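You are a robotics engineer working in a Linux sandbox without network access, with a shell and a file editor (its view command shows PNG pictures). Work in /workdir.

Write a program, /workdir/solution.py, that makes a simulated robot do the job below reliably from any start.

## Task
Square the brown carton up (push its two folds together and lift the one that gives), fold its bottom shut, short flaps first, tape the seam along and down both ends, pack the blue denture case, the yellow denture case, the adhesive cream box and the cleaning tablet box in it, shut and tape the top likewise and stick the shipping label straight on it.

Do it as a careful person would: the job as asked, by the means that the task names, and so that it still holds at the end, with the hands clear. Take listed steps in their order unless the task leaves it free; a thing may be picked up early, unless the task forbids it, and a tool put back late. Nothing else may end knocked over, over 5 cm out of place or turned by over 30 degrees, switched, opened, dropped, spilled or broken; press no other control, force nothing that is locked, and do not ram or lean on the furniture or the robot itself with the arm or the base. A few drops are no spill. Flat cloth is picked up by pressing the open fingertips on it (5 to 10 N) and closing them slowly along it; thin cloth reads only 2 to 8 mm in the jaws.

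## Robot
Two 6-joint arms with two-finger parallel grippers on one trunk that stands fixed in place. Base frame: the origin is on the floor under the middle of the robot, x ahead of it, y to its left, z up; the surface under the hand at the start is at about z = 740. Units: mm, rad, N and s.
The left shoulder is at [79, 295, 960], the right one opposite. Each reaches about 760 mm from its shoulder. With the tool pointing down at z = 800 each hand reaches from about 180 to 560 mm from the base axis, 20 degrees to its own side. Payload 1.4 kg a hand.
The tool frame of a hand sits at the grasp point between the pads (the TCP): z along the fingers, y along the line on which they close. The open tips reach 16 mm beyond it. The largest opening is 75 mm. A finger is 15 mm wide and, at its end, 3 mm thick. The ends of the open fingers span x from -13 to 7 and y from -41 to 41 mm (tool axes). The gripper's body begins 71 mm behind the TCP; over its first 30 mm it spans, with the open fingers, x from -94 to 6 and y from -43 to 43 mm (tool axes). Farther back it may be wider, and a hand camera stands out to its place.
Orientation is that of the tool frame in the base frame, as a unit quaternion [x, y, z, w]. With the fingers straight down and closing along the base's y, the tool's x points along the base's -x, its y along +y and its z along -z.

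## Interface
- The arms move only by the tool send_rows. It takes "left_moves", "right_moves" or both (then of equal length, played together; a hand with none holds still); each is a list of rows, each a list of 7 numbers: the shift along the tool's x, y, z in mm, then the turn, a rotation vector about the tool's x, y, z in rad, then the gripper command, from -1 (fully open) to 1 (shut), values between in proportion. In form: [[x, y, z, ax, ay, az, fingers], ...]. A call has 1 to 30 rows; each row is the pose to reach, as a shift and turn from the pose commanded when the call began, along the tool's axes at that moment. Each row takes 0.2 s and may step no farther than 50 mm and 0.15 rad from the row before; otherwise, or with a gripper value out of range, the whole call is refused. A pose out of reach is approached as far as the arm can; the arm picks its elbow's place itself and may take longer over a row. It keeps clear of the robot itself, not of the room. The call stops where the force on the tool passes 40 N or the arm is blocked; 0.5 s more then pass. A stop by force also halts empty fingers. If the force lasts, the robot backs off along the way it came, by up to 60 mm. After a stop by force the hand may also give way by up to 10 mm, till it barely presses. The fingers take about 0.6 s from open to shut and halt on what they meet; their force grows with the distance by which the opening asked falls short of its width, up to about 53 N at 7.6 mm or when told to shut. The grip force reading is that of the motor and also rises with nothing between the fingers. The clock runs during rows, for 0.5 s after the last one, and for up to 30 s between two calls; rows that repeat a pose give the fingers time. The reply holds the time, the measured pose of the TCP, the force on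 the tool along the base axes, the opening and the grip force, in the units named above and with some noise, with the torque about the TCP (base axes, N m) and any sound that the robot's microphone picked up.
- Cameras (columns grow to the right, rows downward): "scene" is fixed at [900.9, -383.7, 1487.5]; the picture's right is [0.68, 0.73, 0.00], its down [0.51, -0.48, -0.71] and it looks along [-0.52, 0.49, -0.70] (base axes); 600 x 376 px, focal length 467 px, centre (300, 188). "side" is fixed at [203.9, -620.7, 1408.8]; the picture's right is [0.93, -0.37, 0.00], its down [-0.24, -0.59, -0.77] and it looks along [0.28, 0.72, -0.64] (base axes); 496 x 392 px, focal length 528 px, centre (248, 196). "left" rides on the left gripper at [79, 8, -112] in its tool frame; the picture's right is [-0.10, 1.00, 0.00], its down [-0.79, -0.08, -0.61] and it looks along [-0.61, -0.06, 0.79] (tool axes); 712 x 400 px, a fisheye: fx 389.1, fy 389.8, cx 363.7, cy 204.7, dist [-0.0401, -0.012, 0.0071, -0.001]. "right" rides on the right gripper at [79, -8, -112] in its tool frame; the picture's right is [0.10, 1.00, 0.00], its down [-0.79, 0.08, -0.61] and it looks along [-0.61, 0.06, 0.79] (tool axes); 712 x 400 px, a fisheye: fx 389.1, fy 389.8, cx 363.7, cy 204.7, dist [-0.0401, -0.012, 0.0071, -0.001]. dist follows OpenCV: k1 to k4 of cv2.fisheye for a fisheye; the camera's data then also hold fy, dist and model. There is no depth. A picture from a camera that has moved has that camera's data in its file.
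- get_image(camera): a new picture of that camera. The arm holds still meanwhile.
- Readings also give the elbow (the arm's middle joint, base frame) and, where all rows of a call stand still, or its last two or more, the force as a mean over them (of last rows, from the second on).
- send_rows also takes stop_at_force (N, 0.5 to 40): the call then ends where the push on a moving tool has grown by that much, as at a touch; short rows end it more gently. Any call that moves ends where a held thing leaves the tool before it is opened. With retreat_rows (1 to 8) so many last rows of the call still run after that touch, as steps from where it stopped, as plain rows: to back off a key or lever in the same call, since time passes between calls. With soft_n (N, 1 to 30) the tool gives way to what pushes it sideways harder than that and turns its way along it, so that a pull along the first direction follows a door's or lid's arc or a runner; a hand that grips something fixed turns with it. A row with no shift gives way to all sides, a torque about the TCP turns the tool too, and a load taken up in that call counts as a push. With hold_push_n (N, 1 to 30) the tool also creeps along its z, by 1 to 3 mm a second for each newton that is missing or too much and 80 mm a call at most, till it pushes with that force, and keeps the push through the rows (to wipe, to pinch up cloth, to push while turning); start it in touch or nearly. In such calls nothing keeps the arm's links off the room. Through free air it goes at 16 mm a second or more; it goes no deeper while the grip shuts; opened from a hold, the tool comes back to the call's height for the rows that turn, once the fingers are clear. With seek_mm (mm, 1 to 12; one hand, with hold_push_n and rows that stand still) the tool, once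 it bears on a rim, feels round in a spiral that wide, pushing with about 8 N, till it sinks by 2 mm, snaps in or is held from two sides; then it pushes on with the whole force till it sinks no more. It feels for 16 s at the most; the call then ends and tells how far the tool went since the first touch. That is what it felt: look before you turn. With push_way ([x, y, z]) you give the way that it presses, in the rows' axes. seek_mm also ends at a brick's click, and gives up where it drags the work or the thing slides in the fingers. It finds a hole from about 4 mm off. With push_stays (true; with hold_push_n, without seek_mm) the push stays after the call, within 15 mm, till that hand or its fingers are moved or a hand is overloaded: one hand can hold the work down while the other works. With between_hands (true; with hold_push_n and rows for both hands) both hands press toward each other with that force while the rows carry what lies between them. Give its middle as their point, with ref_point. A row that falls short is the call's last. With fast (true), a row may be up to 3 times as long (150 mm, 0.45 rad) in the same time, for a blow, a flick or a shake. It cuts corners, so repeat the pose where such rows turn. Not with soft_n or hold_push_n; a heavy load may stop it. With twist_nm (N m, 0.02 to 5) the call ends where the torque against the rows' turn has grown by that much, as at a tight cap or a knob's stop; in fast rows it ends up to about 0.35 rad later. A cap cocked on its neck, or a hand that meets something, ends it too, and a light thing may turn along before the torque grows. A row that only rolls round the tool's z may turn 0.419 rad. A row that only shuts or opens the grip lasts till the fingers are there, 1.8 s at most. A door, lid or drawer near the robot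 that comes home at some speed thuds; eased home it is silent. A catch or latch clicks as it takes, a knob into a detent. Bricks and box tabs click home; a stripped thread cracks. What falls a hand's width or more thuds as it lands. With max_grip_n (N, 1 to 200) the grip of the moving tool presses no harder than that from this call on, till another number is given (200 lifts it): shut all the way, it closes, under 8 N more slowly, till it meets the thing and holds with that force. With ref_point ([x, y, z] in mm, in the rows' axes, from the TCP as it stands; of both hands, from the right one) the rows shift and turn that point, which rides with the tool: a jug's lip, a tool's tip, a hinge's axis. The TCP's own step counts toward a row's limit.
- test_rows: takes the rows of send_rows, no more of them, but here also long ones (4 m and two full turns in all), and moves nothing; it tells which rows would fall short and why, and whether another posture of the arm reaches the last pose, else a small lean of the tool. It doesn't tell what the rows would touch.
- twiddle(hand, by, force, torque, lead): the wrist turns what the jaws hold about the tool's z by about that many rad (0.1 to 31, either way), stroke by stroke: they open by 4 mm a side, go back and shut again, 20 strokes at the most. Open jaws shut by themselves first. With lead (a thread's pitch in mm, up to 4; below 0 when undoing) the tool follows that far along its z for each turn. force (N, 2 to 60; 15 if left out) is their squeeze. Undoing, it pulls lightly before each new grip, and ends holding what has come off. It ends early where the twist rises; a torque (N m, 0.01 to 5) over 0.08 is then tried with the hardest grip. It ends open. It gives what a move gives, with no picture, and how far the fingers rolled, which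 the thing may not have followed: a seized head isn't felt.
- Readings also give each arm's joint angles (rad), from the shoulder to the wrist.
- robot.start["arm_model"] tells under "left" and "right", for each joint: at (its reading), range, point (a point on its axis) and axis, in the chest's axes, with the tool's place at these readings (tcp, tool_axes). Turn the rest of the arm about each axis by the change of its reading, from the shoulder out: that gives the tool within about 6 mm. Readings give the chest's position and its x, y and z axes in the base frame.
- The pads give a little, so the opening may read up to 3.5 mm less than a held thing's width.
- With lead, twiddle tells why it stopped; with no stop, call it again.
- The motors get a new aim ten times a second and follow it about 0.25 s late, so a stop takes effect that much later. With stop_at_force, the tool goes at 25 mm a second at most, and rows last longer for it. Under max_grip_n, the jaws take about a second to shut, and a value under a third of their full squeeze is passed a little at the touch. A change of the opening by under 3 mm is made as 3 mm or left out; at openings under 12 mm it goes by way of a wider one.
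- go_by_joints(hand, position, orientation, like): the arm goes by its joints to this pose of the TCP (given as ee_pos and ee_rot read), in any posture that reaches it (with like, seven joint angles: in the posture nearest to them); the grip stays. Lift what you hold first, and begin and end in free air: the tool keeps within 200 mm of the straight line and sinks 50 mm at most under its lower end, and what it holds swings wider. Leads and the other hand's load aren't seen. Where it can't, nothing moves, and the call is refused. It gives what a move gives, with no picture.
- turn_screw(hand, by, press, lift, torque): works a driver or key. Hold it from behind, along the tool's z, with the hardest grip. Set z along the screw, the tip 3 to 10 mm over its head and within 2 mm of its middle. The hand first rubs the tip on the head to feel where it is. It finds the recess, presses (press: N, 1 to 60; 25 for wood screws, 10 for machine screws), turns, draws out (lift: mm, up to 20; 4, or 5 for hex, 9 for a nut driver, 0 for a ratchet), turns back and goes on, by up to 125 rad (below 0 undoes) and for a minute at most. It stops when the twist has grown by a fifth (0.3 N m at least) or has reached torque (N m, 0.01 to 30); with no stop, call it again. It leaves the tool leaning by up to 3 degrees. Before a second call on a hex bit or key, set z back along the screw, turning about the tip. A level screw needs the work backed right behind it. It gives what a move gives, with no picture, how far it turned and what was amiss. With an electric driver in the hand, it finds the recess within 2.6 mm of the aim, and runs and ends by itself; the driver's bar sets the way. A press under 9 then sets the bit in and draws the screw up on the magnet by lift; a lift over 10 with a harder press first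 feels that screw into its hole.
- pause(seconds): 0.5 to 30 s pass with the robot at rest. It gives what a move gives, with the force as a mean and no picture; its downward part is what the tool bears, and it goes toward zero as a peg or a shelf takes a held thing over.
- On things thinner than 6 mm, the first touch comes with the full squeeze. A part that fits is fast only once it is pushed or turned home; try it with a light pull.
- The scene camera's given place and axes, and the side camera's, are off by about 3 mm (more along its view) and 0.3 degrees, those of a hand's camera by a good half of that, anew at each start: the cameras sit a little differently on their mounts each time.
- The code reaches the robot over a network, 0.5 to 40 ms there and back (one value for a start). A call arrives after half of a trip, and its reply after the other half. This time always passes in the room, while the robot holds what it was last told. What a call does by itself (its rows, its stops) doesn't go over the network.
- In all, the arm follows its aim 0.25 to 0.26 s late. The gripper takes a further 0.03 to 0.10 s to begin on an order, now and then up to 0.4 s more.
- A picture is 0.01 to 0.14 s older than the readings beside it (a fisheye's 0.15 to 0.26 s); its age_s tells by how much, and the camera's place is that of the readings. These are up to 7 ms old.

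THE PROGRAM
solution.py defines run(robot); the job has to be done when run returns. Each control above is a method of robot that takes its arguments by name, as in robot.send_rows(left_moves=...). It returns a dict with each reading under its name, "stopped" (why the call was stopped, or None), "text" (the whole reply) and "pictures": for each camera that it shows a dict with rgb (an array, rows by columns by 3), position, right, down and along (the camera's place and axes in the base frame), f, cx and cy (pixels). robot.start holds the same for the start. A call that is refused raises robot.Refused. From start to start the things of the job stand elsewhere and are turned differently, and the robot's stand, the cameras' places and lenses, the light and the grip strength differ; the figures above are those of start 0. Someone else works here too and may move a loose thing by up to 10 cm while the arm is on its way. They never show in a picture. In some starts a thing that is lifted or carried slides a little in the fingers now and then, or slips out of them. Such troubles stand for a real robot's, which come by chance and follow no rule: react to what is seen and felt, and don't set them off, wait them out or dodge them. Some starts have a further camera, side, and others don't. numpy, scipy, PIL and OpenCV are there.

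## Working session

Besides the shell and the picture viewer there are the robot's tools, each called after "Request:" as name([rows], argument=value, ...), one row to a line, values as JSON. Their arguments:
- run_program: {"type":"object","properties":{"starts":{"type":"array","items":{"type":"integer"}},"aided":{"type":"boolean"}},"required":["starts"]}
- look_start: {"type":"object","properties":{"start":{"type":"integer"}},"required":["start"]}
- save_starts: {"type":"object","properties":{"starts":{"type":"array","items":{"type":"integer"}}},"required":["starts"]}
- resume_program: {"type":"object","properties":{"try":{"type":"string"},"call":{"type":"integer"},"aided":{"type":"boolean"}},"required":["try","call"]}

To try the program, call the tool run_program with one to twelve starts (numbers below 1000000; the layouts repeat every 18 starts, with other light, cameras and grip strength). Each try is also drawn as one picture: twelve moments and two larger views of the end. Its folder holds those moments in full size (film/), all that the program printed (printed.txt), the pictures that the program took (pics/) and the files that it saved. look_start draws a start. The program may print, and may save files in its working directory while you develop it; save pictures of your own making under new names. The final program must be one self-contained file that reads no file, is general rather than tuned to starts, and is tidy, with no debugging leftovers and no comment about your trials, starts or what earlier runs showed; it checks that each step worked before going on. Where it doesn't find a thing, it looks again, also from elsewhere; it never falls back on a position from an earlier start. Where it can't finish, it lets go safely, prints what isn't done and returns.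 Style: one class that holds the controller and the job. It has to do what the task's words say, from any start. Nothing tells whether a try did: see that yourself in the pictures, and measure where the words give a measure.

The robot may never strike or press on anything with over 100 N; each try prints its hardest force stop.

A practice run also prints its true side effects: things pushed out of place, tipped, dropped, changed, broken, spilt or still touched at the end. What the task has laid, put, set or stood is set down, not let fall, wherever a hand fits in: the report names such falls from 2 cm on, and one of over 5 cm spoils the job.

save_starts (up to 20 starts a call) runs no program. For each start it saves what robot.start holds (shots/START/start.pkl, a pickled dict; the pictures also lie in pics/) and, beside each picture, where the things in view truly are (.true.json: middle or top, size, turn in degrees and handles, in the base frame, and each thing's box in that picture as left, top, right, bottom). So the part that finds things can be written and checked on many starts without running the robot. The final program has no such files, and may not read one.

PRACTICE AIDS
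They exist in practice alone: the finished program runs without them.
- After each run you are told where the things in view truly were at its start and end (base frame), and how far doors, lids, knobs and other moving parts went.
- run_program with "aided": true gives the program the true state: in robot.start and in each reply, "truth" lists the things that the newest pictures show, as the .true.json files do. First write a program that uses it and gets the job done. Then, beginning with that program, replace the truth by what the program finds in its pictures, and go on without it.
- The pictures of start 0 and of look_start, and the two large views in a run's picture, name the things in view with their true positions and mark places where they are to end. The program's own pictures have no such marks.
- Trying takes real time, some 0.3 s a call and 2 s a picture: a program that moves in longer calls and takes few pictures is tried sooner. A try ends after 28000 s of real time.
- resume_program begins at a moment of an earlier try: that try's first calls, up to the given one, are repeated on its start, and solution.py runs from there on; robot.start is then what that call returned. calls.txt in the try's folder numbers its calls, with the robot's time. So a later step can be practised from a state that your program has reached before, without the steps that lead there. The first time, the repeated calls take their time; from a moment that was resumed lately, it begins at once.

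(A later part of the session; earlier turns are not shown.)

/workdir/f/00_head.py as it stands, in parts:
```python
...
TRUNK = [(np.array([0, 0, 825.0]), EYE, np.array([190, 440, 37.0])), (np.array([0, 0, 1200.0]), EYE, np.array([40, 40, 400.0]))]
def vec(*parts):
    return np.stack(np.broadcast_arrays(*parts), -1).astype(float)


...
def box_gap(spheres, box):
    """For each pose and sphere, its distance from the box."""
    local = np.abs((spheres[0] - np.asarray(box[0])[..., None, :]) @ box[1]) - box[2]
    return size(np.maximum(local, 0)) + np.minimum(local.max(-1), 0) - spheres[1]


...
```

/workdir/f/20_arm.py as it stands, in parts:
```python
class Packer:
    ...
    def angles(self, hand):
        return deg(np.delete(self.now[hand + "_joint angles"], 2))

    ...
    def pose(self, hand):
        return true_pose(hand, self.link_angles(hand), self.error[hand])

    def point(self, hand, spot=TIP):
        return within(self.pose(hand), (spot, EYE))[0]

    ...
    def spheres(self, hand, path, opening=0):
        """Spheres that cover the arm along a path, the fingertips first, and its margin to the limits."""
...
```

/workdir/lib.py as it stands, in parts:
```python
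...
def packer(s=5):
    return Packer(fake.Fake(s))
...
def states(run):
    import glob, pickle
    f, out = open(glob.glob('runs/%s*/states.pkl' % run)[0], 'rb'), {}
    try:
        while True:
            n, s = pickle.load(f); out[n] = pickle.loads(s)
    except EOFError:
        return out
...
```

Request:
run_program(starts=[18,19,21,22,25,27,30,31,33], aided=true)

```text
start 18: the program ran to its end; ended at 124 s after 93 calls; force stops 0; side effects: none; picture: runs/083_start18/film.png
truly, at the start (base frame, mm): blue denture case middle [627.0, 193.0, 758.0], turned 95.0 degrees; brown carton inside top [423.0, 157.0, 813.0], turned -91.0 degrees; yellow denture case middle [643.0, 62.0, 758.0], turned -94.0 degrees; adhesive cream box middle [455.0, -222.0, 752.0], turned 178.0 degrees; cleaning tablet box middle [374.0, -121.0, 757.0], turned -22.0 degrees; shipping label middle [571.0, -196.0, 815.0], turned -91.0 degrees; brown carton left bottom flap middle [386.0, 183.0, 748.0], turned to 0.0 degrees (shut 90.0, open 0.0); brown carton front bottom flap middle [381.0, 158.0, 742.0], turned to 0.0 degrees (shut 90.0, open 0.0); brown carton left wall middle [466.0, 181.0, 748.0], turned to 2.0 degrees (shut 90.0, open 0.0); brown carton back bottom flap middle [378.0, 19.0, 751.0], turned to 0.0 degrees (shut 90.0, open 0.0); brown carton left top flap middle [546.0, 179.0, 748.0], turned to 0.0 degrees (shut 90.0, open 0.0); brown carton back wall middle [462.0, 16.0, 751.0], turned to 178.0 degrees (shut 90.0, open 0.0); brown carton front top flap middle [549.0, 154.0, 742.0], turned to 0.0 degrees (shut 90.0, open 0.0); brown carton right wall middle [461.0, -9.0, 744.0], turned to 2.0 degrees (shut 90.0, open 0.0); brown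 carton back top flap middle [545.0, 14.0, 751.0], turned to 0.0 degrees (shut 90.0, open 0.0); red tape gun middle [514.0, 367.0, 769.0], turned 4.0 degrees
truly, at the end (base frame, mm): brown carton middle [465.0, 156.0, 742.0], turned -91.0 degrees; blue denture case middle [627.0, 193.0, 758.0], turned 95.0 degrees; brown carton inside top [423.0, 157.0, 813.0], turned -91.0 degrees; yellow denture case middle [643.0, 62.0, 758.0], turned -94.0 degrees; adhesive cream box middle [455.0, -222.0, 752.0], turned 178.0 degrees; cleaning tablet box middle [374.0, -121.0, 757.0], turned -22.0 degrees; shipping label middle [571.0, -196.0, 815.0], turned -91.0 degrees; red tape gun middle [514.0, 367.0, 769.0], turned 4.0 degrees; brown carton left bottom flap middle [386.0, 183.0, 748.0], turned to 0.0 degrees (shut 90.0, open 0.0); brown carton left wall middle [466.0, 181.0, 748.0], turned to 2.0 degrees (shut 90.0, open 0.0); brown carton front bottom flap middle [381.0, 158.0, 742.0], turned to 0.0 degrees (shut 90.0, open 0.0); brown carton left top flap middle [546.0, 179.0, 748.0], turned to 0.0 degrees (shut 90.0, open 0.0); label feeder middle [597.0, -197.0, 777.0], turned -91.0 degrees; door lever middle [118.0, 522.0, 1021.0], turned to -0.0 degrees (shut 0.0, open 40.0); brown carton front top flap middle [549.0, 154.0, 742.0], turned to 0.0 degrees (shut 90.0, open 0.0); brown carton right wall middle [461.0, -9.0, 744.0], turned to 2.0 degrees (shut 90.0, open 0.0)
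truly, parts that move: brown carton left bottom flap turns from 90 (shut) to 0 (open) degrees: 0 at the start, 0 to 0 on the way, 0 at the end; brown carton front bottom flap turns from 90 (shut) to 0 (open) degrees: 0 at the start, 0 to 0 on the way, 0 at the end; brown carton left wall turns from 90 (shut) to 0 (open) degrees: 2 at the start, 2 to 2 on the way, 2 at the end; brown carton back bottom flap turns from 90 (shut) to 0 (open) degrees: 0 at the start, 0 to 0 on the way, 0 at the end; brown carton left top flap turns from 90 (shut) to 0 (open) degrees: 0 at the start, 0 to 0 on the way, 0 at the end; brown carton back wall turns from 90 (shut) to 0 (open) degrees: 178 at the start, 178 to 178 on the way, 178 at the end; brown carton front top flap turns from 90 (shut) to 0 (open) degrees: 0 at the start, 0 to 0 on the way, 0 at the end; brown carton right wall turns from 90 (shut) to 0 (open) degrees: 2 at the start, 2 to 2 on the way, 2 at the end

start 19: the program ran to its end; ended at 130 s after 93 calls; force stops 0; side effects: none; picture: runs/083_start19/film.png
truly, at the start (base frame, mm): blue denture case middle [654.0, 243.0, 758.0], turned -100.0 degrees; brown carton inside top [388.0, 163.0, 813.0], turned -74.0 degrees; yellow denture case middle [638.0, 110.0, 758.0], turned -86.0 degrees; adhesive cream box middle [358.0, -191.0, 752.0], turned -176.0 degrees; cleaning tablet box middle [685.0, -70.0, 757.0], turned 149.0 degrees; shipping label middle [636.0, -207.0, 815.0], turned -104.0 degrees; brown carton left bottom flap middle [344.0, 177.0, 748.0], turned to 0.0 degrees (shut 90.0, open 0.0); brown carton front bottom flap middle [348.0, 152.0, 742.0], turned to 0.0 degrees (shut 90.0, open 0.0); brown carton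 left wall middle [421.0, 199.0, 748.0], turned to 2.0 degrees (shut 90.0, open 0.0); brown carton left top flap middle [498.0, 220.0, 748.0], turned to 0.0 degrees (shut 90.0, open 0.0); brown carton front top flap middle [509.0, 197.0, 742.0], turned to 0.0 degrees (shut 90.0, open 0.0); brown carton back bottom flap middle [385.0, 17.0, 751.0], turned to 0.0 degrees (shut 90.0, open 0.0); brown carton back wall middle [466.0, 40.0, 751.0], turned to 178.0 degrees (shut 90.0, open 0.0); brown carton right bottom flap middle [396.0, -6.0, 744.0], turned to -0.0 degrees (shut 90.0, open 0.0); brown carton right wall middle [473.0, 15.0, 744.0], turned to 2.0 degrees (shut 90.0, open 0.0); brown carton back top flap middle [547.0, 63.0, 751.0], turned to 0.0 degrees (shut 90.0, open 0.0)
truly, at the end (base frame, mm): brown carton middle [428.0, 174.0, 742.0], turned -74.0 degrees; blue denture case middle [654.0, 243.0, 758.0], turned -100.0 degrees; brown carton inside top [388.0, 163.0, 813.0], turned -74.0 degrees; yellow denture case middle [638.0, 110.0, 758.0], turned -86.0 degrees; adhesive cream box middle [358.0, -191.0, 752.0], turned -176.0 degrees; cleaning tablet box middle [685.0, -70.0, 757.0], turned 149.0 degrees; shipping label middle [636.0, -207.0, 815.0], turned -104.0 degrees; red tape gun middle [545.0, 378.0, 769.0], turned -2.0 degrees; brown carton left wall middle [421.0, 199.0, 748.0], turned to 2.0 degrees (shut 90.0, open 0.0); brown carton left top flap middle [498.0, 220.0, 748.0], turned to 0.0 degrees (shut 90.0, open 0.0); brown carton left bottom flap middle [344.0, 177.0, 748.0], turned to 0.0 degrees (shut 90.0, open 0.0); brown carton front top flap middle [509.0, 197.0, 742.0], turned to 0.0 degrees (shut 90.0, open 0.0); brown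 carton front bottom flap middle [348.0, 152.0, 742.0], turned to 0.0 degrees (shut 90.0, open 0.0); brown carton right bottom flap middle [396.0, -6.0, 744.0], turned to -0.0 degrees (shut 90.0, open 0.0); door lever middle [138.0, 553.0, 1021.0], turned to -0.0 degrees (shut 0.0, open 40.0); brown carton back bottom flap middle [385.0, 17.0, 751.0], turned to 0.0 degrees (shut 90.0, open 0.0)
truly, parts that move: brown carton left bottom flap turns from 90 (shut) to 0 (open) degrees: 0 at the start, 0 to 0 on the way, 0 at the end; brown carton front bottom flap turns from 90 (shut) to 0 (open) degrees: 0 at the start, 0 to 0 on the way, 0 at the end; brown carton left wall turns from 90 (shut) to 0 (open) degrees: 2 at the start, 2 to 2 on the way, 2 at the end; brown carton left top flap turns from 90 (shut) to 0 (open) degrees: 0 at the start, 0 to 0 on the way, 0 at the end; brown carton front top flap turns from 90 (shut) to 0 (open) degrees: 0 at the start, 0 to 0 on the way, 0 at the end; brown carton back bottom flap turns from 90 (shut) to 0 (open) degrees: 0 at the start, 0 to 0 on the way, 0 at the end; brown carton back wall turns from 90 (shut) to 0 (open) degrees: 178 at the start, 178 to 178 on the way, 178 at the end; brown carton right bottom flap turns from 90 (shut) to 0 (open) degrees: -0 at the start, -0 to -0 on the way, -0 at the end

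start 21: the program ran to its end; ended at 110 s after 101 calls; force stops 0; side effects: none; picture: runs/083_start21/film.png
truly, at the start (base frame, mm): blue denture case middle [545.0, 272.0, 758.0], turned -75.0 degrees; brown carton inside top [306.0, 206.0, 813.0], turned -76.0 degrees; yellow denture case middle [557.0, 115.0, 758.0], turned -71.0 degrees; adhesive cream box middle [379.0, -65.0, 752.0], turned 47.0 degrees; cleaning tablet box middle [660.0, -66.0, 757.0], turned 113.0 degrees; shipping label middle [522.0, -109.0, 815.0], turned -85.0 degrees; brown carton left wall middle [340.0, 241.0, 748.0], turned to 2.0 degrees (shut 90.0, open 0.0); brown carton left top flap middle [418.0, 260.0, 748.0], turned to 0.0 degrees (shut 90.0, open 0.0); brown carton left bottom flap middle [263.0, 221.0, 748.0], turned to 0.0 degrees (shut 90.0, open 0.0); brown carton front top flap middle [428.0, 237.0, 742.0], turned to 0.0 degrees (shut 90.0, open 0.0); brown carton front bottom flap middle [265.0, 196.0, 742.0], turned to 0.0 degrees (shut 90.0, open 0.0); red tape gun middle [420.0, 433.0, 769.0], turned 4.0 degrees; brown carton back wall middle [381.0, 81.0, 751.0], turned to 178.0 degrees (shut 90.0, open 0.0); brown carton back top flap middle [462.0, 101.0, 751.0], turned to 0.0 degrees (shut 90.0, open 0.0); brown carton back bottom flap middle [299.0, 60.0, 751.0], turned to 0.0 degrees (shut 90.0, open 0.0); brown carton right wall middle [387.0, 56.0, 744.0], turned to 2.0 degrees (shut 90.0, open 0.0)
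truly, at the end (base frame, mm): brown carton middle [347.0, 216.0, 742.0], turned -76.0 degrees; blue denture case middle [545.0, 272.0, 758.0], turned -75.0 degrees; brown carton inside top [306.0, 206.0, 813.0], turned -76.0 degrees; yellow denture case middle [557.0, 115.0, 758.0], turned -71.0 degrees; adhesive cream box middle [379.0, -65.0, 752.0], turned 47.0 degrees; cleaning tablet box middle [660.0, -66.0, 757.0], turned 113.0 degrees; shipping label middle [522.0, -109.0, 815.0], turned -85.0 degrees; brown carton left bottom flap middle [263.0, 221.0, 748.0], turned to 0.0 degrees (shut 90.0, open 0.0); brown carton front bottom flap middle [265.0, 196.0, 742.0], turned to 0.0 degrees (shut 90.0, open 0.0); brown carton left wall middle [340.0, 241.0, 748.0], turned to 2.0 degrees (shut 90.0, open 0.0); brown carton left top flap middle [418.0, 260.0, 748.0], turned to 0.0 degrees (shut 90.0, open 0.0); brown carton front top flap middle [428.0, 237.0, 742.0], turned to 0.0 degrees (shut 90.0, open 0.0); brown carton back bottom flap middle [299.0, 60.0, 751.0], turned to 0.0 degrees (shut 90.0, open 0.0); red tape gun middle [420.0, 433.0, 769.0], turned 4.0 degrees; brown carton back wall middle [381.0, 81.0, 751.0], turned to 178.0 degrees (shut 90.0, open 0.0); label feeder middle [547.0, -107.0, 777.0], turned -85.0 degrees
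truly, parts that move: brown carton left wall turns from 90 (shut) to 0 (open) degrees: 2 at the start, 2 to 2 on the way, 2 at the end; brown carton left top flap turns from 90 (shut) to 0 (open) degrees: 0 at the start, 0 to 0 on the way, 0 at the end; brown carton left bottom flap turns from 90 (shut) to 0 (open) degrees: 0 at the start, 0 to 0 on the way, 0 at the end; brown carton front top flap turns from 90 (shut) to 0 (open) degrees: 0 at the start, 0 to 0 on the way, 0 at the end; brown carton front bottom flap turns from 90 (shut) to 0 (open) degrees: 0 at the start, 0 to 0 on the way, 0 at the end; brown carton back wall turns from 90 (shut) to 0 (open) degrees: 178 at the start, 178 to 178 on the way, 178 at the end; brown carton back top flap turns from 90 (shut) to 0 (open) degrees: 0 at the start, 0 to 0 on the way, 0 at the end; brown carton back bottom flap turns from 90 (shut) to 0 (open) degrees: 0 at the start, 0 to 0 on the way, 0 at the end

start 22: the program ran to its end; ended at 127 s after 92 calls; force stops 0; side effects: none; picture: runs/083_start22/film.png
truly, at the start (base frame, mm): blue denture case middle [664.0, 164.0, 758.0], turned -92.0 degrees; brown carton inside top [444.0, 134.0, 813.0], turned -96.0 degrees; yellow denture case middle [639.0, -38.0, 758.0], turned 8.0 degrees; adhesive cream box middle [388.0, -142.0, 752.0], turned 152.0 degrees; cleaning tablet box middle [672.0, -154.0, 757.0], turned 167.0 degrees; shipping label middle [536.0, -253.0, 815.0], turned -99.0 degrees; brown carton back bottom flap middle [389.0, -1.0, 751.0], turned to 0.0 degrees (shut 90.0, open 0.0); brown carton left bottom flap middle [409.0, 163.0, 748.0], turned to 0.0 degrees (shut 90.0, open 0.0); brown carton front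 bottom flap middle [403.0, 138.0, 742.0], turned to 0.0 degrees (shut 90.0, open 0.0); brown carton back wall middle [473.0, -9.0, 751.0], turned to 178.0 degrees (shut 90.0, open 0.0); brown carton left wall middle [489.0, 155.0, 748.0], turned to 2.0 degrees (shut 90.0, open 0.0); brown carton back top flap middle [556.0, -17.0, 751.0], turned to 0.0 degrees (shut 90.0, open 0.0); label feeder middle [562.0, -257.0, 777.0], turned -99.0 degrees; brown carton left top flap middle [568.0, 147.0, 748.0], turned to 0.0 degrees (shut 90.0, open 0.0); brown carton front top flap middle [570.0, 122.0, 742.0], turned to 0.0 degrees (shut 90.0, open 0.0); red tape gun middle [564.0, 311.0, 769.0], turned -3.0 degrees
truly, at the end (base frame, mm): brown carton middle [486.0, 130.0, 742.0], turned -96.0 degrees; blue denture case middle [664.0, 164.0, 758.0], turned -92.0 degrees; brown carton inside top [444.0, 134.0, 813.0], turned -96.0 degrees; yellow denture case middle [639.0, -38.0, 758.0], turned 8.0 degrees; adhesive cream box middle [388.0, -142.0, 752.0], turned 152.0 degrees; cleaning tablet box middle [672.0, -154.0, 757.0], turned 167.0 degrees; shipping label middle [536.0, -253.0, 815.0], turned -99.0 degrees; label feeder middle [562.0, -257.0, 777.0], turned -99.0 degrees; red tape gun middle [564.0, 311.0, 769.0], turned -3.0 degrees; brown carton left bottom flap middle [409.0, 163.0, 748.0], turned to 0.0 degrees (shut 90.0, open 0.0); brown carton left wall middle [489.0, 155.0, 748.0], turned to 2.0 degrees (shut 90.0, open 0.0); brown carton front bottom flap middle [403.0, 138.0, 742.0], turned to 0.0 degrees (shut 90.0, open 0.0); brown carton left top flap middle [568.0, 147.0, 748.0], turned to 0.0 degrees (shut 90.0, open 0.0); brown carton front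 top flap middle [570.0, 122.0, 742.0], turned to 0.0 degrees (shut 90.0, open 0.0); door lever middle [161.0, 495.0, 1021.0], turned to -0.0 degrees (shut 0.0, open 40.0); brown carton right bottom flap middle [391.0, -27.0, 744.0], turned to -0.0 degrees (shut 90.0, open 0.0)
truly, parts that move: brown carton back bottom flap turns from 90 (shut) to 0 (open) degrees: 0 at the start, 0 to 0 on the way, 0 at the end; brown carton left bottom flap turns from 90 (shut) to 0 (open) degrees: 0 at the start, 0 to 0 on the way, 0 at the end; brown carton front bottom flap turns from 90 (shut) to 0 (open) degrees: 0 at the start, 0 to 0 on the way, 0 at the end; brown carton back wall turns from 90 (shut) to 0 (open) degrees: 178 at the start, 178 to 178 on the way, 178 at the end; brown carton left wall turns from 90 (shut) to 0 (open) degrees: 2 at the start, 2 to 2 on the way, 2 at the end; brown carton back top flap turns from 90 (shut) to 0 (open) degrees: 0 at the start, 0 to 0 on the way, 0 at the end; brown carton left top flap turns from 90 (shut) to 0 (open) degrees: 0 at the start, 0 to 0 on the way, 0 at the end; brown carton front top flap turns from 90 (shut) to 0 (open) degrees: 0 at the start, 0 to 0 on the way, 0 at the end

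start 25: the program ran to its end; ended at 131 s after 93 calls; force stops 0; side effects: none; picture: runs/083_start25/film.png
truly, at the start (base frame, mm): blue denture case middle [660.0, 177.0, 758.0], turned 103.0 degrees; brown carton inside top [397.0, 88.0, 813.0], turned -77.0 degrees; yellow denture case middle [657.0, -69.0, 758.0], turned -80.0 degrees; adhesive cream box middle [512.0, -220.0, 752.0], turned -176.0 degrees; cleaning tablet box middle [394.0, -278.0, 757.0], turned -178.0 degrees; shipping label middle [666.0, -229.0, 815.0], turned -113.0 degrees; brown carton left bottom flap middle [355.0, 103.0, 748.0], turned to 0.0 degrees (shut 90.0, open 0.0); brown carton front bottom flap middle [357.0, 78.0, 742.0], turned to 0.0 degrees (shut 90.0, open 0.0); brown carton back bottom flap middle [388.0, -58.0, 751.0], turned to 0.0 degrees (shut 90.0, open 0.0); brown carton left wall middle [432.0, 122.0, 748.0], turned to 2.0 degrees (shut 90.0, open 0.0); brown carton back wall middle [470.0, -39.0, 751.0], turned to 178.0 degrees (shut 90.0, open 0.0); brown carton left top flap middle [510.0, 140.0, 748.0], turned to 0.0 degrees (shut 90.0, open 0.0); brown carton front top flap middle [520.0, 116.0, 742.0], turned to 0.0 degrees (shut 90.0, open 0.0); brown carton back top flap middle [552.0, -20.0, 751.0], turned to 0.0 degrees (shut 90.0, open 0.0); red tape gun middle [519.0, 323.0, 769.0], turned 3.0 degrees; label feeder middle [690.0, -239.0, 777.0], turned -113.0 degrees
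truly, at the end (base frame, mm): brown carton middle [438.0, 97.0, 742.0], turned -77.0 degrees; blue denture case middle [660.0, 177.0, 758.0], turned 103.0 degrees; brown carton inside top [397.0, 88.0, 813.0], turned -77.0 degrees; yellow denture case middle [657.0, -69.0, 758.0], turned -80.0 degrees; adhesive cream box middle [512.0, -220.0, 752.0], turned -176.0 degrees; cleaning tablet box middle [394.0, -278.0, 757.0], turned -178.0 degrees; shipping label middle [666.0, -229.0, 815.0], turned -113.0 degrees; red tape gun middle [519.0, 323.0, 769.0], turned 3.0 degrees; brown carton left wall middle [432.0, 122.0, 748.0], turned to 2.0 degrees (shut 90.0, open 0.0); brown carton left top flap middle [510.0, 140.0, 748.0], turned to 0.0 degrees (shut 90.0, open 0.0); brown carton left bottom flap middle [355.0, 103.0, 748.0], turned to 0.0 degrees (shut 90.0, open 0.0); brown carton front top flap middle [520.0, 116.0, 742.0], turned to 0.0 degrees (shut 90.0, open 0.0); brown carton front bottom flap middle [357.0, 78.0, 742.0], turned to 0.0 degrees (shut 90.0, open 0.0); door lever middle [148.0, 471.0, 1021.0], turned to -0.0 degrees (shut 0.0, open 40.0); brown carton right bottom flap middle [398.0, -82.0, 744.0], turned to -0.0 degrees (shut 90.0, open 0.0); brown carton back bottom flap middle [388.0, -58.0, 751.0], turned to 0.0 degrees (shut 90.0, open 0.0)
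truly, parts that move: brown carton left bottom flap turns from 90 (shut) to 0 (open) degrees: 0 at the start, 0 to 0 on the way, 0 at the end; brown carton front bottom flap turns from 90 (shut) to 0 (open) degrees: 0 at the start, 0 to 0 on the way, 0 at the end; brown carton back bottom flap turns from 90 (shut) to 0 (open) degrees: 0 at the start, 0 to 0 on the way, 0 at the end; brown carton left wall turns from 90 (shut) to 0 (open) degrees: 2 at the start, 2 to 2 on the way, 2 at the end; brown carton back wall turns from 90 (shut) to 0 (open) degrees: 178 at the start, 178 to 178 on the way, 178 at the end; brown carton left top flap turns from 90 (shut) to 0 (open) degrees: 0 at the start, 0 to 0 on the way, 0 at the end; brown carton front top flap turns from 90 (shut) to 0 (open) degrees: 0 at the start, 0 to 0 on the way, 0 at the end; brown carton back top flap turns from 90 (shut) to 0 (open) degrees: 0 at the start, 0 to 0 on the way, 0 at the end

start 27: the program ran to its end; ended at 130 s after 92 calls; force stops 0; side effects: none; picture: runs/083_start27/film.png
truly, at the start (base frame, mm): blue denture case middle [650.0, 214.0, 758.0], turned 112.0 degrees; brown carton inside top [440.0, 152.0, 813.0], turned -89.0 degrees; yellow denture case middle [664.0, 67.0, 758.0], turned -92.0 degrees; adhesive cream box middle [473.0, -258.0, 752.0], turned 24.0 degrees; cleaning tablet box middle [667.0, -18.0, 757.0], turned -179.0 degrees; shipping label middle [604.0, -194.0, 815.0], turned -89.0 degrees; brown carton left bottom flap middle [402.0, 177.0, 748.0], turned to 0.0 degrees (shut 90.0, open 0.0); brown carton front bottom flap middle [398.0, 151.0, 742.0], turned to 0.0 degrees (shut 90.0, open 0.0); brown carton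 right bottom flap middle [405.0, -13.0, 744.0], turned to -0.0 degrees (shut 90.0, open 0.0); brown carton back bottom flap middle [401.0, 12.0, 751.0], turned to 0.0 degrees (shut 90.0, open 0.0); brown carton left wall middle [481.0, 178.0, 748.0], turned to 2.0 degrees (shut 90.0, open 0.0); brown carton right wall middle [485.0, -12.0, 744.0], turned to 2.0 degrees (shut 90.0, open 0.0); brown carton back wall middle [485.0, 13.0, 751.0], turned to 178.0 degrees (shut 90.0, open 0.0); brown carton left top flap middle [561.0, 180.0, 748.0], turned to 0.0 degrees (shut 90.0, open 0.0); brown carton front top flap middle [566.0, 155.0, 742.0], turned to 0.0 degrees (shut 90.0, open 0.0); red tape gun middle [521.0, 366.0, 769.0], turned 6.0 degrees
truly, at the end (base frame, mm): brown carton middle [482.0, 153.0, 742.0], turned -89.0 degrees; blue denture case middle [650.0, 214.0, 758.0], turned 112.0 degrees; brown carton inside top [440.0, 152.0, 813.0], turned -89.0 degrees; yellow denture case middle [664.0, 67.0, 758.0], turned -92.0 degrees; adhesive cream box middle [473.0, -258.0, 752.0], turned 24.0 degrees; cleaning tablet box middle [667.0, -18.0, 757.0], turned -179.0 degrees; shipping label middle [604.0, -194.0, 815.0], turned -89.0 degrees; red tape gun middle [521.0, 366.0, 769.0], turned 6.0 degrees; brown carton left bottom flap middle [402.0, 177.0, 748.0], turned to 0.0 degrees (shut 90.0, open 0.0); brown carton left wall middle [481.0, 178.0, 748.0], turned to 2.0 degrees (shut 90.0, open 0.0); brown carton front bottom flap middle [398.0, 151.0, 742.0], turned to 0.0 degrees (shut 90.0, open 0.0); brown carton left top flap middle [561.0, 180.0, 748.0], turned to 0.0 degrees (shut 90.0, open 0.0); label feeder middle [630.0, -194.0, 777.0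], turned -89.0 degrees; brown carton front top flap middle [566.0, 155.0, 742.0], turned to 0.0 degrees (shut 90.0, open 0.0); door lever middle [118.0, 503.0, 1021.0], turned to -0.0 degrees (shut 0.0, open 40.0); brown carton right bottom flap middle [405.0, -13.0, 744.0], turned to -0.0 degrees (shut 90.0, open 0.0)
truly, parts that move: brown carton left bottom flap turns from 90 (shut) to 0 (open) degrees: 0 at the start, 0 to 0 on the way, 0 at the end; brown carton front bottom flap turns from 90 (shut) to 0 (open) degrees: 0 at the start, 0 to 0 on the way, 0 at the end; brown carton right bottom flap turns from 90 (shut) to 0 (open) degrees: -0 at the start, -0 to -0 on the way, -0 at the end; brown carton back bottom flap turns from 90 (shut) to 0 (open) degrees: 0 at the start, 0 to 0 on the way, 0 at the end; brown carton left wall turns from 90 (shut) to 0 (open) degrees: 2 at the start, 2 to 2 on the way, 2 at the end; brown carton right wall turns from 90 (shut) to 0 (open) degrees: 2 at the start, 2 to 2 on the way, 2 at the end; brown carton back wall turns from 90 (shut) to 0 (open) degrees: 178 at the start, 178 to 178 on the way, 178 at the end; brown carton left top flap turns from 90 (shut) to 0 (open) degrees: 0 at the start, 0 to 0 on the way, 0 at the end

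start 30: the program ran to its end; ended at 119 s after 93 calls; force stops 0; side effects: none; picture: runs/083_start30/film.png
truly, at the start (base frame, mm): blue denture case middle [419.0, 524.0, 758.0], turned -60.0 degrees; brown carton inside top [252.0, 359.0, 813.0], turned -59.0 degrees; yellow denture case middle [497.0, 419.0, 758.0], turned -50.0 degrees; adhesive cream box middle [444.0, 98.0, 752.0], turned -81.0 degrees; cleaning tablet box middle [572.0, 327.0, 757.0], turned 71.0 degrees; shipping label middle [563.0, 124.0, 815.0], turned -70.0 degrees; brown carton left top flap middle [343.0, 444.0, 748.0], turned to 0.0 degrees (shut 90.0, open 0.0); brown carton front top flap middle [359.0, 424.0, 742.0], turned to 0.0 degrees (shut 90.0, open 0.0); brown carton left wall middle [275.0, 402.0, 748.0], turned to 2.0 degrees (shut 90.0, open 0.0); brown carton back top flap middle [432.0, 305.0, 751.0], turned to 0.0 degrees (shut 90.0, open 0.0); brown carton back wall middle [360.0, 261.0, 751.0], turned to 178.0 degrees (shut 90.0, open 0.0); brown carton right top flap middle [442.0, 281.0, 744.0], turned to -0.0 degrees (shut 90.0, open 0.0); brown carton left bottom flap middle [206.0, 361.0, 748.0], turned to 0.0 degrees (shut 90.0, open 0.0); brown carton right wall middle [374.0, 240.0, 744.0], turned to 2.0 degrees (shut 90.0, open 0.0); brown carton front bottom flap middle [216.0, 337.0, 742.0], turned to 0.0 degrees (shut 90.0, open 0.0); brown carton back bottom flap middle [289.0, 218.0, 751.0], turned to 0.0 degrees (shut 90.0, open 0.0)
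truly, at the end (base frame, mm): brown carton middle [288.0, 381.0, 742.0], turned -59.0 degrees; blue denture case middle [419.0, 524.0, 758.0], turned -60.0 degrees; brown carton inside top [252.0, 359.0, 813.0], turned -59.0 degrees; yellow denture case middle [497.0, 419.0, 758.0], turned -50.0 degrees; adhesive cream box middle [444.0, 98.0, 752.0], turned -81.0 degrees; cleaning tablet box middle [572.0, 327.0, 757.0], turned 71.0 degrees; shipping label middle [563.0, 124.0, 815.0], turned -70.0 degrees; red tape gun middle [197.0, 561.0, 769.0], turned 45.0 degrees; brown carton left wall middle [275.0, 402.0, 748.0], turned to 2.0 degrees (shut 90.0, open 0.0); brown carton left bottom flap middle [206.0, 361.0, 748.0], turned to 0.0 degrees (shut 90.0, open 0.0); brown carton left top flap middle [343.0, 444.0, 748.0], turned to 0.0 degrees (shut 90.0, open 0.0); brown carton front bottom flap middle [216.0, 337.0, 742.0], turned to 0.0 degrees (shut 90.0, open 0.0); brown carton front top flap middle [359.0, 424.0, 742.0], turned to 0.0 degrees (shut 90.0, open 0.0); label feeder middle [588.0, 133.0, 777.0], turned -70.0 degrees; brown carton right bottom flap middle [305.0, 198.0, 744.0], turned to -0.0 degrees (shut 90.0, open 0.0); brown carton right wall middle [374.0, 240.0, 744.0], turned to 2.0 degrees (shut 90.0, open 0.0)
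truly, parts that move: brown carton left top flap turns from 90 (shut) to 0 (open) degrees: 0 at the start, 0 to 0 on the way, 0 at the end; brown carton front top flap turns from 90 (shut) to 0 (open) degrees: 0 at the start, 0 to 0 on the way, 0 at the end; brown carton left wall turns from 90 (shut) to 0 (open) degrees: 2 at the start, 2 to 2 on the way, 2 at the end; brown carton back top flap turns from 90 (shut) to 0 (open) degrees: 0 at the start, 0 to 0 on the way, 0 at the end; brown carton back wall turns from 90 (shut) to 0 (open) degrees: 178 at the start, 178 to 178 on the way, 178 at the end; brown carton right top flap turns from 90 (shut) to 0 (open) degrees: -0 at the start, -0 to -0 on the way, -0 at the end; brown carton left bottom flap turns from 90 (shut) to 0 (open) degrees: 0 at the start, 0 to 0 on the way, 0 at the end; brown carton right wall turns from 90 (shut) to 0 (open) degrees: 2 at the start, 2 to 2 on the way, 2 at the end

start 31: the program ran to its end; ended at 128 s after 93 calls; force stops 0; side effects: none; picture: runs/083_start31/film.png
truly, at the start (base frame, mm): blue denture case middle [607.0, 268.0, 758.0], turned -48.0 degrees; brown carton inside top [363.0, 169.0, 813.0], turned -82.0 degrees; yellow denture case middle [635.0, 147.0, 758.0], turned -91.0 degrees; adhesive cream box middle [548.0, -145.0, 752.0], turned 93.0 degrees; cleaning tablet box middle [643.0, 51.0, 757.0], turned 2.0 degrees; shipping label middle [632.0, -140.0, 815.0], turned -106.0 degrees; brown carton left bottom flap middle [322.0, 189.0, 748.0], turned to 0.0 degrees (shut 90.0, open 0.0); brown carton front bottom flap middle [322.0, 164.0, 742.0], turned to 0.0 degrees (shut 90.0, open 0.0); brown carton left wall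 middle [401.0, 200.0, 748.0], turned to 2.0 degrees (shut 90.0, open 0.0); brown carton left top flap middle [480.0, 211.0, 748.0], turned to 0.0 degrees (shut 90.0, open 0.0); brown carton front top flap middle [488.0, 186.0, 742.0], turned to 0.0 degrees (shut 90.0, open 0.0); brown carton back bottom flap middle [340.0, 25.0, 751.0], turned to 0.0 degrees (shut 90.0, open 0.0); brown carton back wall middle [424.0, 36.0, 751.0], turned to 178.0 degrees (shut 90.0, open 0.0); brown carton right bottom flap middle [348.0, 1.0, 744.0], turned to -0.0 degrees (shut 90.0, open 0.0); brown carton right wall middle [427.0, 11.0, 744.0], turned to 2.0 degrees (shut 90.0, open 0.0); brown carton back top flap middle [507.0, 48.0, 751.0], turned to 0.0 degrees (shut 90.0, open 0.0)
truly, at the end (base frame, mm): brown carton middle [405.0, 175.0, 742.0], turned -82.0 degrees; blue denture case middle [607.0, 268.0, 758.0], turned -48.0 degrees; brown carton inside top [363.0, 169.0, 813.0], turned -82.0 degrees; yellow denture case middle [635.0, 147.0, 758.0], turned -91.0 degrees; adhesive cream box middle [548.0, -145.0, 752.0], turned 93.0 degrees; cleaning tablet box middle [643.0, 51.0, 757.0], turned 2.0 degrees; shipping label middle [632.0, -140.0, 815.0], turned -106.0 degrees; red tape gun middle [504.0, 452.0, 769.0], turned 8.0 degrees; brown carton left wall middle [401.0, 200.0, 748.0], turned to 2.0 degrees (shut 90.0, open 0.0); brown carton left top flap middle [480.0, 211.0, 748.0], turned to 0.0 degrees (shut 90.0, open 0.0); brown carton left bottom flap middle [322.0, 189.0, 748.0], turned to 0.0 degrees (shut 90.0, open 0.0); brown carton right bottom flap middle [348.0, 1.0, 744.0], turned to -0.0 degrees (shut 90.0, open 0.0); brown carton right wall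 middle [427.0, 11.0, 744.0], turned to 2.0 degrees (shut 90.0, open 0.0); brown carton front top flap middle [488.0, 186.0, 742.0], turned to 0.0 degrees (shut 90.0, open 0.0); brown carton front bottom flap middle [322.0, 164.0, 742.0], turned to 0.0 degrees (shut 90.0, open 0.0); brown carton back bottom flap middle [340.0, 25.0, 751.0], turned to 0.0 degrees (shut 90.0, open 0.0)
truly, parts that move: brown carton left bottom flap turns from 90 (shut) to 0 (open) degrees: 0 at the start, 0 to 0 on the way, 0 at the end; brown carton front bottom flap turns from 90 (shut) to 0 (open) degrees: 0 at the start, 0 to 0 on the way, 0 at the end; brown carton left wall turns from 90 (shut) to 0 (open) degrees: 2 at the start, 2 to 2 on the way, 2 at the end; brown carton left top flap turns from 90 (shut) to 0 (open) degrees: 0 at the start, 0 to 0 on the way, 0 at the end; brown carton front top flap turns from 90 (shut) to 0 (open) degrees: 0 at the start, 0 to 0 on the way, 0 at the end; brown carton back bottom flap turns from 90 (shut) to 0 (open) degrees: 0 at the start, 0 to 0 on the way, 0 at the end; brown carton back wall turns from 90 (shut) to 0 (open) degrees: 178 at the start, 178 to 178 on the way, 178 at the end; brown carton right bottom flap turns from 90 (shut) to 0 (open) degrees: -0 at the start, -0 to -0 on the way, -0 at the end

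start 33: the program ran to its end; ended at 127 s after 94 calls; force stops 0; side effects: none; picture: runs/083_start33/film.png
truly, at the start (base frame, mm): blue denture case middle [500.0, 223.0, 758.0], turned -108.0 degrees; brown carton inside top [260.0, 135.0, 813.0], turned -83.0 degrees; yellow denture case middle [506.0, 123.0, 758.0], turned 10.0 degrees; adhesive cream box middle [371.0, -131.0, 752.0], turned 11.0 degrees; cleaning tablet box middle [504.0, -69.0, 757.0], turned 49.0 degrees; shipping label middle [497.0, -210.0, 815.0], turned -112.0 degrees; brown carton left top flap middle [378.0, 174.0, 748.0], turned to 0.0 degrees (shut 90.0, open 0.0); brown carton left wall middle [299.0, 165.0, 748.0], turned to 2.0 degrees (shut 90.0, open 0.0); brown carton front top flap middle [385.0, 150.0, 742.0], turned to 0.0 degrees (shut 90.0, open 0.0); brown carton left bottom flap middle [219.0, 155.0, 748.0], turned to 0.0 degrees (shut 90.0, open 0.0); red tape gun middle [355.0, 354.0, 769.0], turned 4.0 degrees; brown carton front bottom flap middle [218.0, 130.0, 742.0], turned to 0.0 degrees (shut 90.0, open 0.0); brown carton back top flap middle [402.0, 11.0, 751.0], turned to 0.0 degrees (shut 90.0, open 0.0); brown carton back wall middle [318.0, 1.0, 751.0], turned to 178.0 degrees (shut 90.0, open 0.0); brown carton right top flap middle [401.0, -15.0, 744.0], turned to -0.0 degrees (shut 90.0, open 0.0); brown carton right wall middle [322.0, -24.0, 744.0], turned to 2.0 degrees (shut 90.0, open 0.0)
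truly, at the end (base frame, mm): brown carton middle [302.0, 140.0, 742.0], turned -83.0 degrees; blue denture case middle [500.0, 223.0, 758.0], turned -108.0 degrees; brown carton inside top [260.0, 135.0, 813.0], turned -83.0 degrees; yellow denture case middle [506.0, 123.0, 758.0], turned 10.0 degrees; adhesive cream box middle [371.0, -131.0, 752.0], turned 11.0 degrees; cleaning tablet box middle [504.0, -69.0, 757.0], turned 49.0 degrees; shipping label middle [497.0, -210.0, 815.0], turned -112.0 degrees; red tape gun middle [355.0, 354.0, 769.0], turned 4.0 degrees; brown carton left wall middle [299.0, 165.0, 748.0], turned to 2.0 degrees (shut 90.0, open 0.0); brown carton left top flap middle [378.0, 174.0, 748.0], turned to 0.0 degrees (shut 90.0, open 0.0); brown carton left bottom flap middle [219.0, 155.0, 748.0], turned to 0.0 degrees (shut 90.0, open 0.0); brown carton front top flap middle [385.0, 150.0, 742.0], turned to 0.0 degrees (shut 90.0, open 0.0); label feeder middle [521.0, -220.0, 777.0], turned -112.0 degrees; brown carton front bottom flap middle [218.0, 130.0, 742.0], turned to 0.0 degrees (shut 90.0, open 0.0); brown carton right bottom flap middle [242.0, -34.0, 744.0], turned to -0.0 degrees (shut 90.0, open 0.0); brown carton right wall middle [322.0, -24.0, 744.0], turned to 2.0 degrees (shut 90.0, open 0.0)
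truly, parts that move: brown carton left top flap turns from 90 (shut) to 0 (open) degrees: 0 at the start, 0 to 0 on the way, 0 at the end; brown carton left wall turns from 90 (shut) to 0 (open) degrees: 2 at the start, 2 to 2 on the way, 2 at the end; brown carton front top flap turns from 90 (shut) to 0 (open) degrees: 0 at the start, 0 to 0 on the way, 0 at the end; brown carton left bottom flap turns from 90 (shut) to 0 (open) degrees: 0 at the start, 0 to 0 on the way, 0 at the end; brown carton front bottom flap turns from 90 (shut) to 0 (open) degrees: 0 at the start, 0 to 0 on the way, 0 at the end; brown carton back top flap turns from 90 (shut) to 0 (open) degrees: 0 at the start, 0 to 0 on the way, 0 at the end; brown carton back wall turns from 90 (shut) to 0 (open) degrees: 178 at the start, 178 to 178 on the way, 178 at the end; brown carton right top flap turns from 90 (shut) to 0 (open) degrees: -0 at the start, -0 to -0 on the way, -0 at the end
```

```bash
cd /workdir && ls -d runs/* | tail -10; tail -n 5 runs/08[3-9]*/dbg.txt | cut -c1-200; du -sh runs/083*
```

```text
runs/082_start5
runs/083_start18
runs/083_start19
runs/083_start21
runs/083_start22
runs/083_start25
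runs/083_start27
runs/083_start30
runs/083_start31
runs/083_start33
==> runs/083_start18/dbg.txt <==
124.0

==> runs/083_start19/dbg.txt <==
130.2

==> runs/083_start21/dbg.txt <==
TEXT 36 left hand out of reach, approached as far as the arm can: row 1 (row 1: the arm would meet the robot's body; short by 2.0 mm and 0.105 rad)
TEXT 39 left hand out of reach, approached as far as the arm can: row 1 (row 1: the arm would meet the robot's body; short by 7.0 mm and 0.105 rad)
TEXT 42 left hand out of reach, approached as far as the arm can: row 1 (row 1: the arm would meet the robot's body; short by 7.0 mm and 0.105 rad)
TEXT 45 left hand out of reach, approached as far as the arm can: row 1 (row 1: the arm would meet the robot's body; short by 7.0 mm and 0.087 rad)
110.2

==> runs/083_start22/dbg.txt <==
127.2

==> runs/083_start25/dbg.txt <==
130.4

==> runs/083_start27/dbg.txt <==
129.8

==> runs/083_start30/dbg.txt <==
TEXT 23 left hand out of reach, approached as far as the arm can: row 5 (row 5: the arm would meet the robot's body; short by 13.0 mm and 0.122 rad)
119.2

==> runs/083_start31/dbg.txt <==
128.2

==> runs/083_start33/dbg.txt <==
126.6
32M	runs/083_start18
31M	runs/083_start19
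31M	runs/083_start21
31M	runs/083_start22
32M	runs/083_start25
31M	runs/083_start27
33M	runs/083_start30
31M	runs/083_start31
35M	runs/083_start33
```

```bash
cd /workdir && cat runs/083_start21/dbg.txt | cut -c1-200 | head; cat > t_x.py <<'E'
from lib import *
for run, calls in (('083_start21', range(17, 30)), ('083_start30', range(20, 26))):
    St = states(run); b = packer()
    for c in calls:
        vars(b).update(St[c]); b.now = St[c]['was']
        sp = b.spheres('left', b.pose('left'))
        g = [box_gap(sp, B)[0] for B in TRUNK]
        print(c, b.angles('left'), b.pose('left')[0], [(round(x.min()), int(x.argmin())) for x in g], 'cam', b.point('left', vec(86, 0, -126)))
E
python3 t_x.py; cat t_body3.py | head -30
```

```text
TEXT 23 left hand out of reach, approached as far as the arm can: row 12 (row 12: the arm would meet the robot's body; short by 19.0 mm and 0.017 rad)
TEXT 27 left hand out of reach, approached as far as the arm can: row 2 (row 2: the arm would meet the robot's body; short by 3.0 mm and 0.14 rad)
TEXT 30 left hand out of reach, approached as far as the arm can: row 1 (row 1: the arm would meet the robot's body; short by 1.0 mm and 0.105 rad)
TEXT 33 left hand out of reach, approached as far as the arm can: row 1 (row 1: the arm would meet the robot's body; short by 4.0 mm and 0.087 rad)
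TEXT 36 left hand out of reach, approached as far as the arm can: row 1 (row 1: the arm would meet the robot's body; short by 2.0 mm and 0.105 rad)
TEXT 39 left hand out of reach, approached as far as the arm can: row 1 (row 1: the arm would meet the robot's body; short by 7.0 mm and 0.105 rad)
TEXT 42 left hand out of reach, approached as far as the arm can: row 1 (row 1: the arm would meet the robot's body; short by 7.0 mm and 0.105 rad)
TEXT 45 left hand out of reach, approached as far as the arm can: row 1 (row 1: the arm would meet the robot's body; short by 7.0 mm and 0.087 rad)
110.2
17 [ 34.4 -45.4 157.4  28.9  96.6  79.9] [236.5 152.8 908.8] [(58, 6), (85, 47)] cam [112.2 117.6 990. ]
18 [ 34.5 -45.4 157.4  28.9  96.5  79.7] [235.9 152.3 908.7] [(57, 6), (85, 47)] cam [111.3 117.8 989.8]
19 [ 34.5 -45.4 157.4  28.9  96.5  79.7] [235.9 152.3 908.7] [(57, 6), (85, 47)] cam [111.3 117.8 989.8]
20 [ 12.5  13.9 148.1 -33.3  50.   83.2] [370.5  87.2 883.9] [(107, 47), (211, 47)] cam [254.  128.3 973.3]
21 [ 12.5  13.9 148.1 -33.3  50.1  83.2] [370.7  87.2 883.8] [(107, 47), (211, 47)] cam [254.1 128.3 973.2]
22 [ 12.5  13.9 148.1 -33.3  50.1  83.2] [370.7  87.2 883.8] [(107, 47), (211, 47)] cam [254.1 128.3 973.2]
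23 [-46.3 -28.4 154.2  46.3  49.5  21.2] [229.1 295.  901.4] [(48, 6), (138, 50)] cam [ 121.7  268.4 1006.5]
24 [-46.4 -28.4 154.2  46.3  49.5  21.1] [226.6 295.8 901.8] [(47, 6), (135, 50)] cam [ 119.4  268.5 1006.9]
25 [-46.4 -28.4 154.2  46.3  49.5  21.1] [226.6 295.8 901.8] [(47, 6), (135, 50)] cam [ 119.4  268.5 1006.9]
26 [-46.4 -28.4 154.2  46.3  49.5  21.1] [226.6 295.8 901.8] [(47, 6), (135, 50)] cam [ 119.4  268.5 1006.9]
27 [-44.1 -29.6 154.2  46.2  51.1  20.1] [229.7 298.7 907. ] [(53, 6), (130, 50)] cam [ 120.8  268.7 1009.5]
28 [-44.1 -29.6 154.2  46.2  51.1  20.1] [224.9 292.9 899.9] [(44, 6), (135, 50)] cam [ 116.1  266.4 1003.4]
29 [-44.1 -29.6 154.2  46.2  51.1  20.1] [224.9 292.9 899.9] [(44, 6), (135, 50)] cam [ 116.1  266.4 1003.4]
20 [ 42.4  20.5 128.5  68.7 132.   13.7] [229.1 288.9 892.4] [(41, 3), (164, 50)] cam [ 150.1  225.3 1006.3]
21 [ 42.4  20.5 128.5  68.7 131.9  13.7] [228.8 288.8 892.2] [(41, 3), (164, 50)] cam [ 150.   225.3 1006.3]
22 [ 42.4  20.5 128.5  68.7 131.9  13.7] [228.8 288.8 892.2] [(41, 3), (164, 50)] cam [ 150.   225.3 1006.3]
23 [ 26.2   1.4 134.4  64.7 127.1   7.5] [218.3 326.8 907.2] [(41, 3), (197, 56)] cam [ 139.9  269.9 1025.1]
24 [ 26.3   1.4 134.4  64.7 127.1   7.6] [216.5 329.9 907.9] [(40, 3), (200, 56)] cam [ 137.5  273.7 1025.7]
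25 [ 26.3   1.4 134.4  64.7 127.1   7.5] [216.6 330.  908. ] [(40, 3), (200, 56)] cam [ 137.6  273.9 1025.9]
import pickle,re,sys,numpy as np
sys.path.insert(0,'src')
from base import *
D=pickle.load(open('runs/021_start5/probe.pkl','rb'))
rows=[]
for qs,t in D:
    m=re.search(r"\(row (\d+): ([^;]*);",t)
    k=int(m.group(1))-1 if m else 10
    for i,q in enumerate(qs[:k+1]):
        p,R,pts=fk('right',q); c=p+R@vec(86,0,-126)
        d=np.linalg.norm(np.maximum(np.abs(c-vec(0,0,865))-vec(120,360,25),0))
        if d<12: rows.append((d,i,k,c.round(),(R[:,2]).round(1),deg(q).round()))
for r in sorted(rows,key=lambda r:r[0]): print('BAD' if r[1]==r[2] else 'ok ',*r)
```

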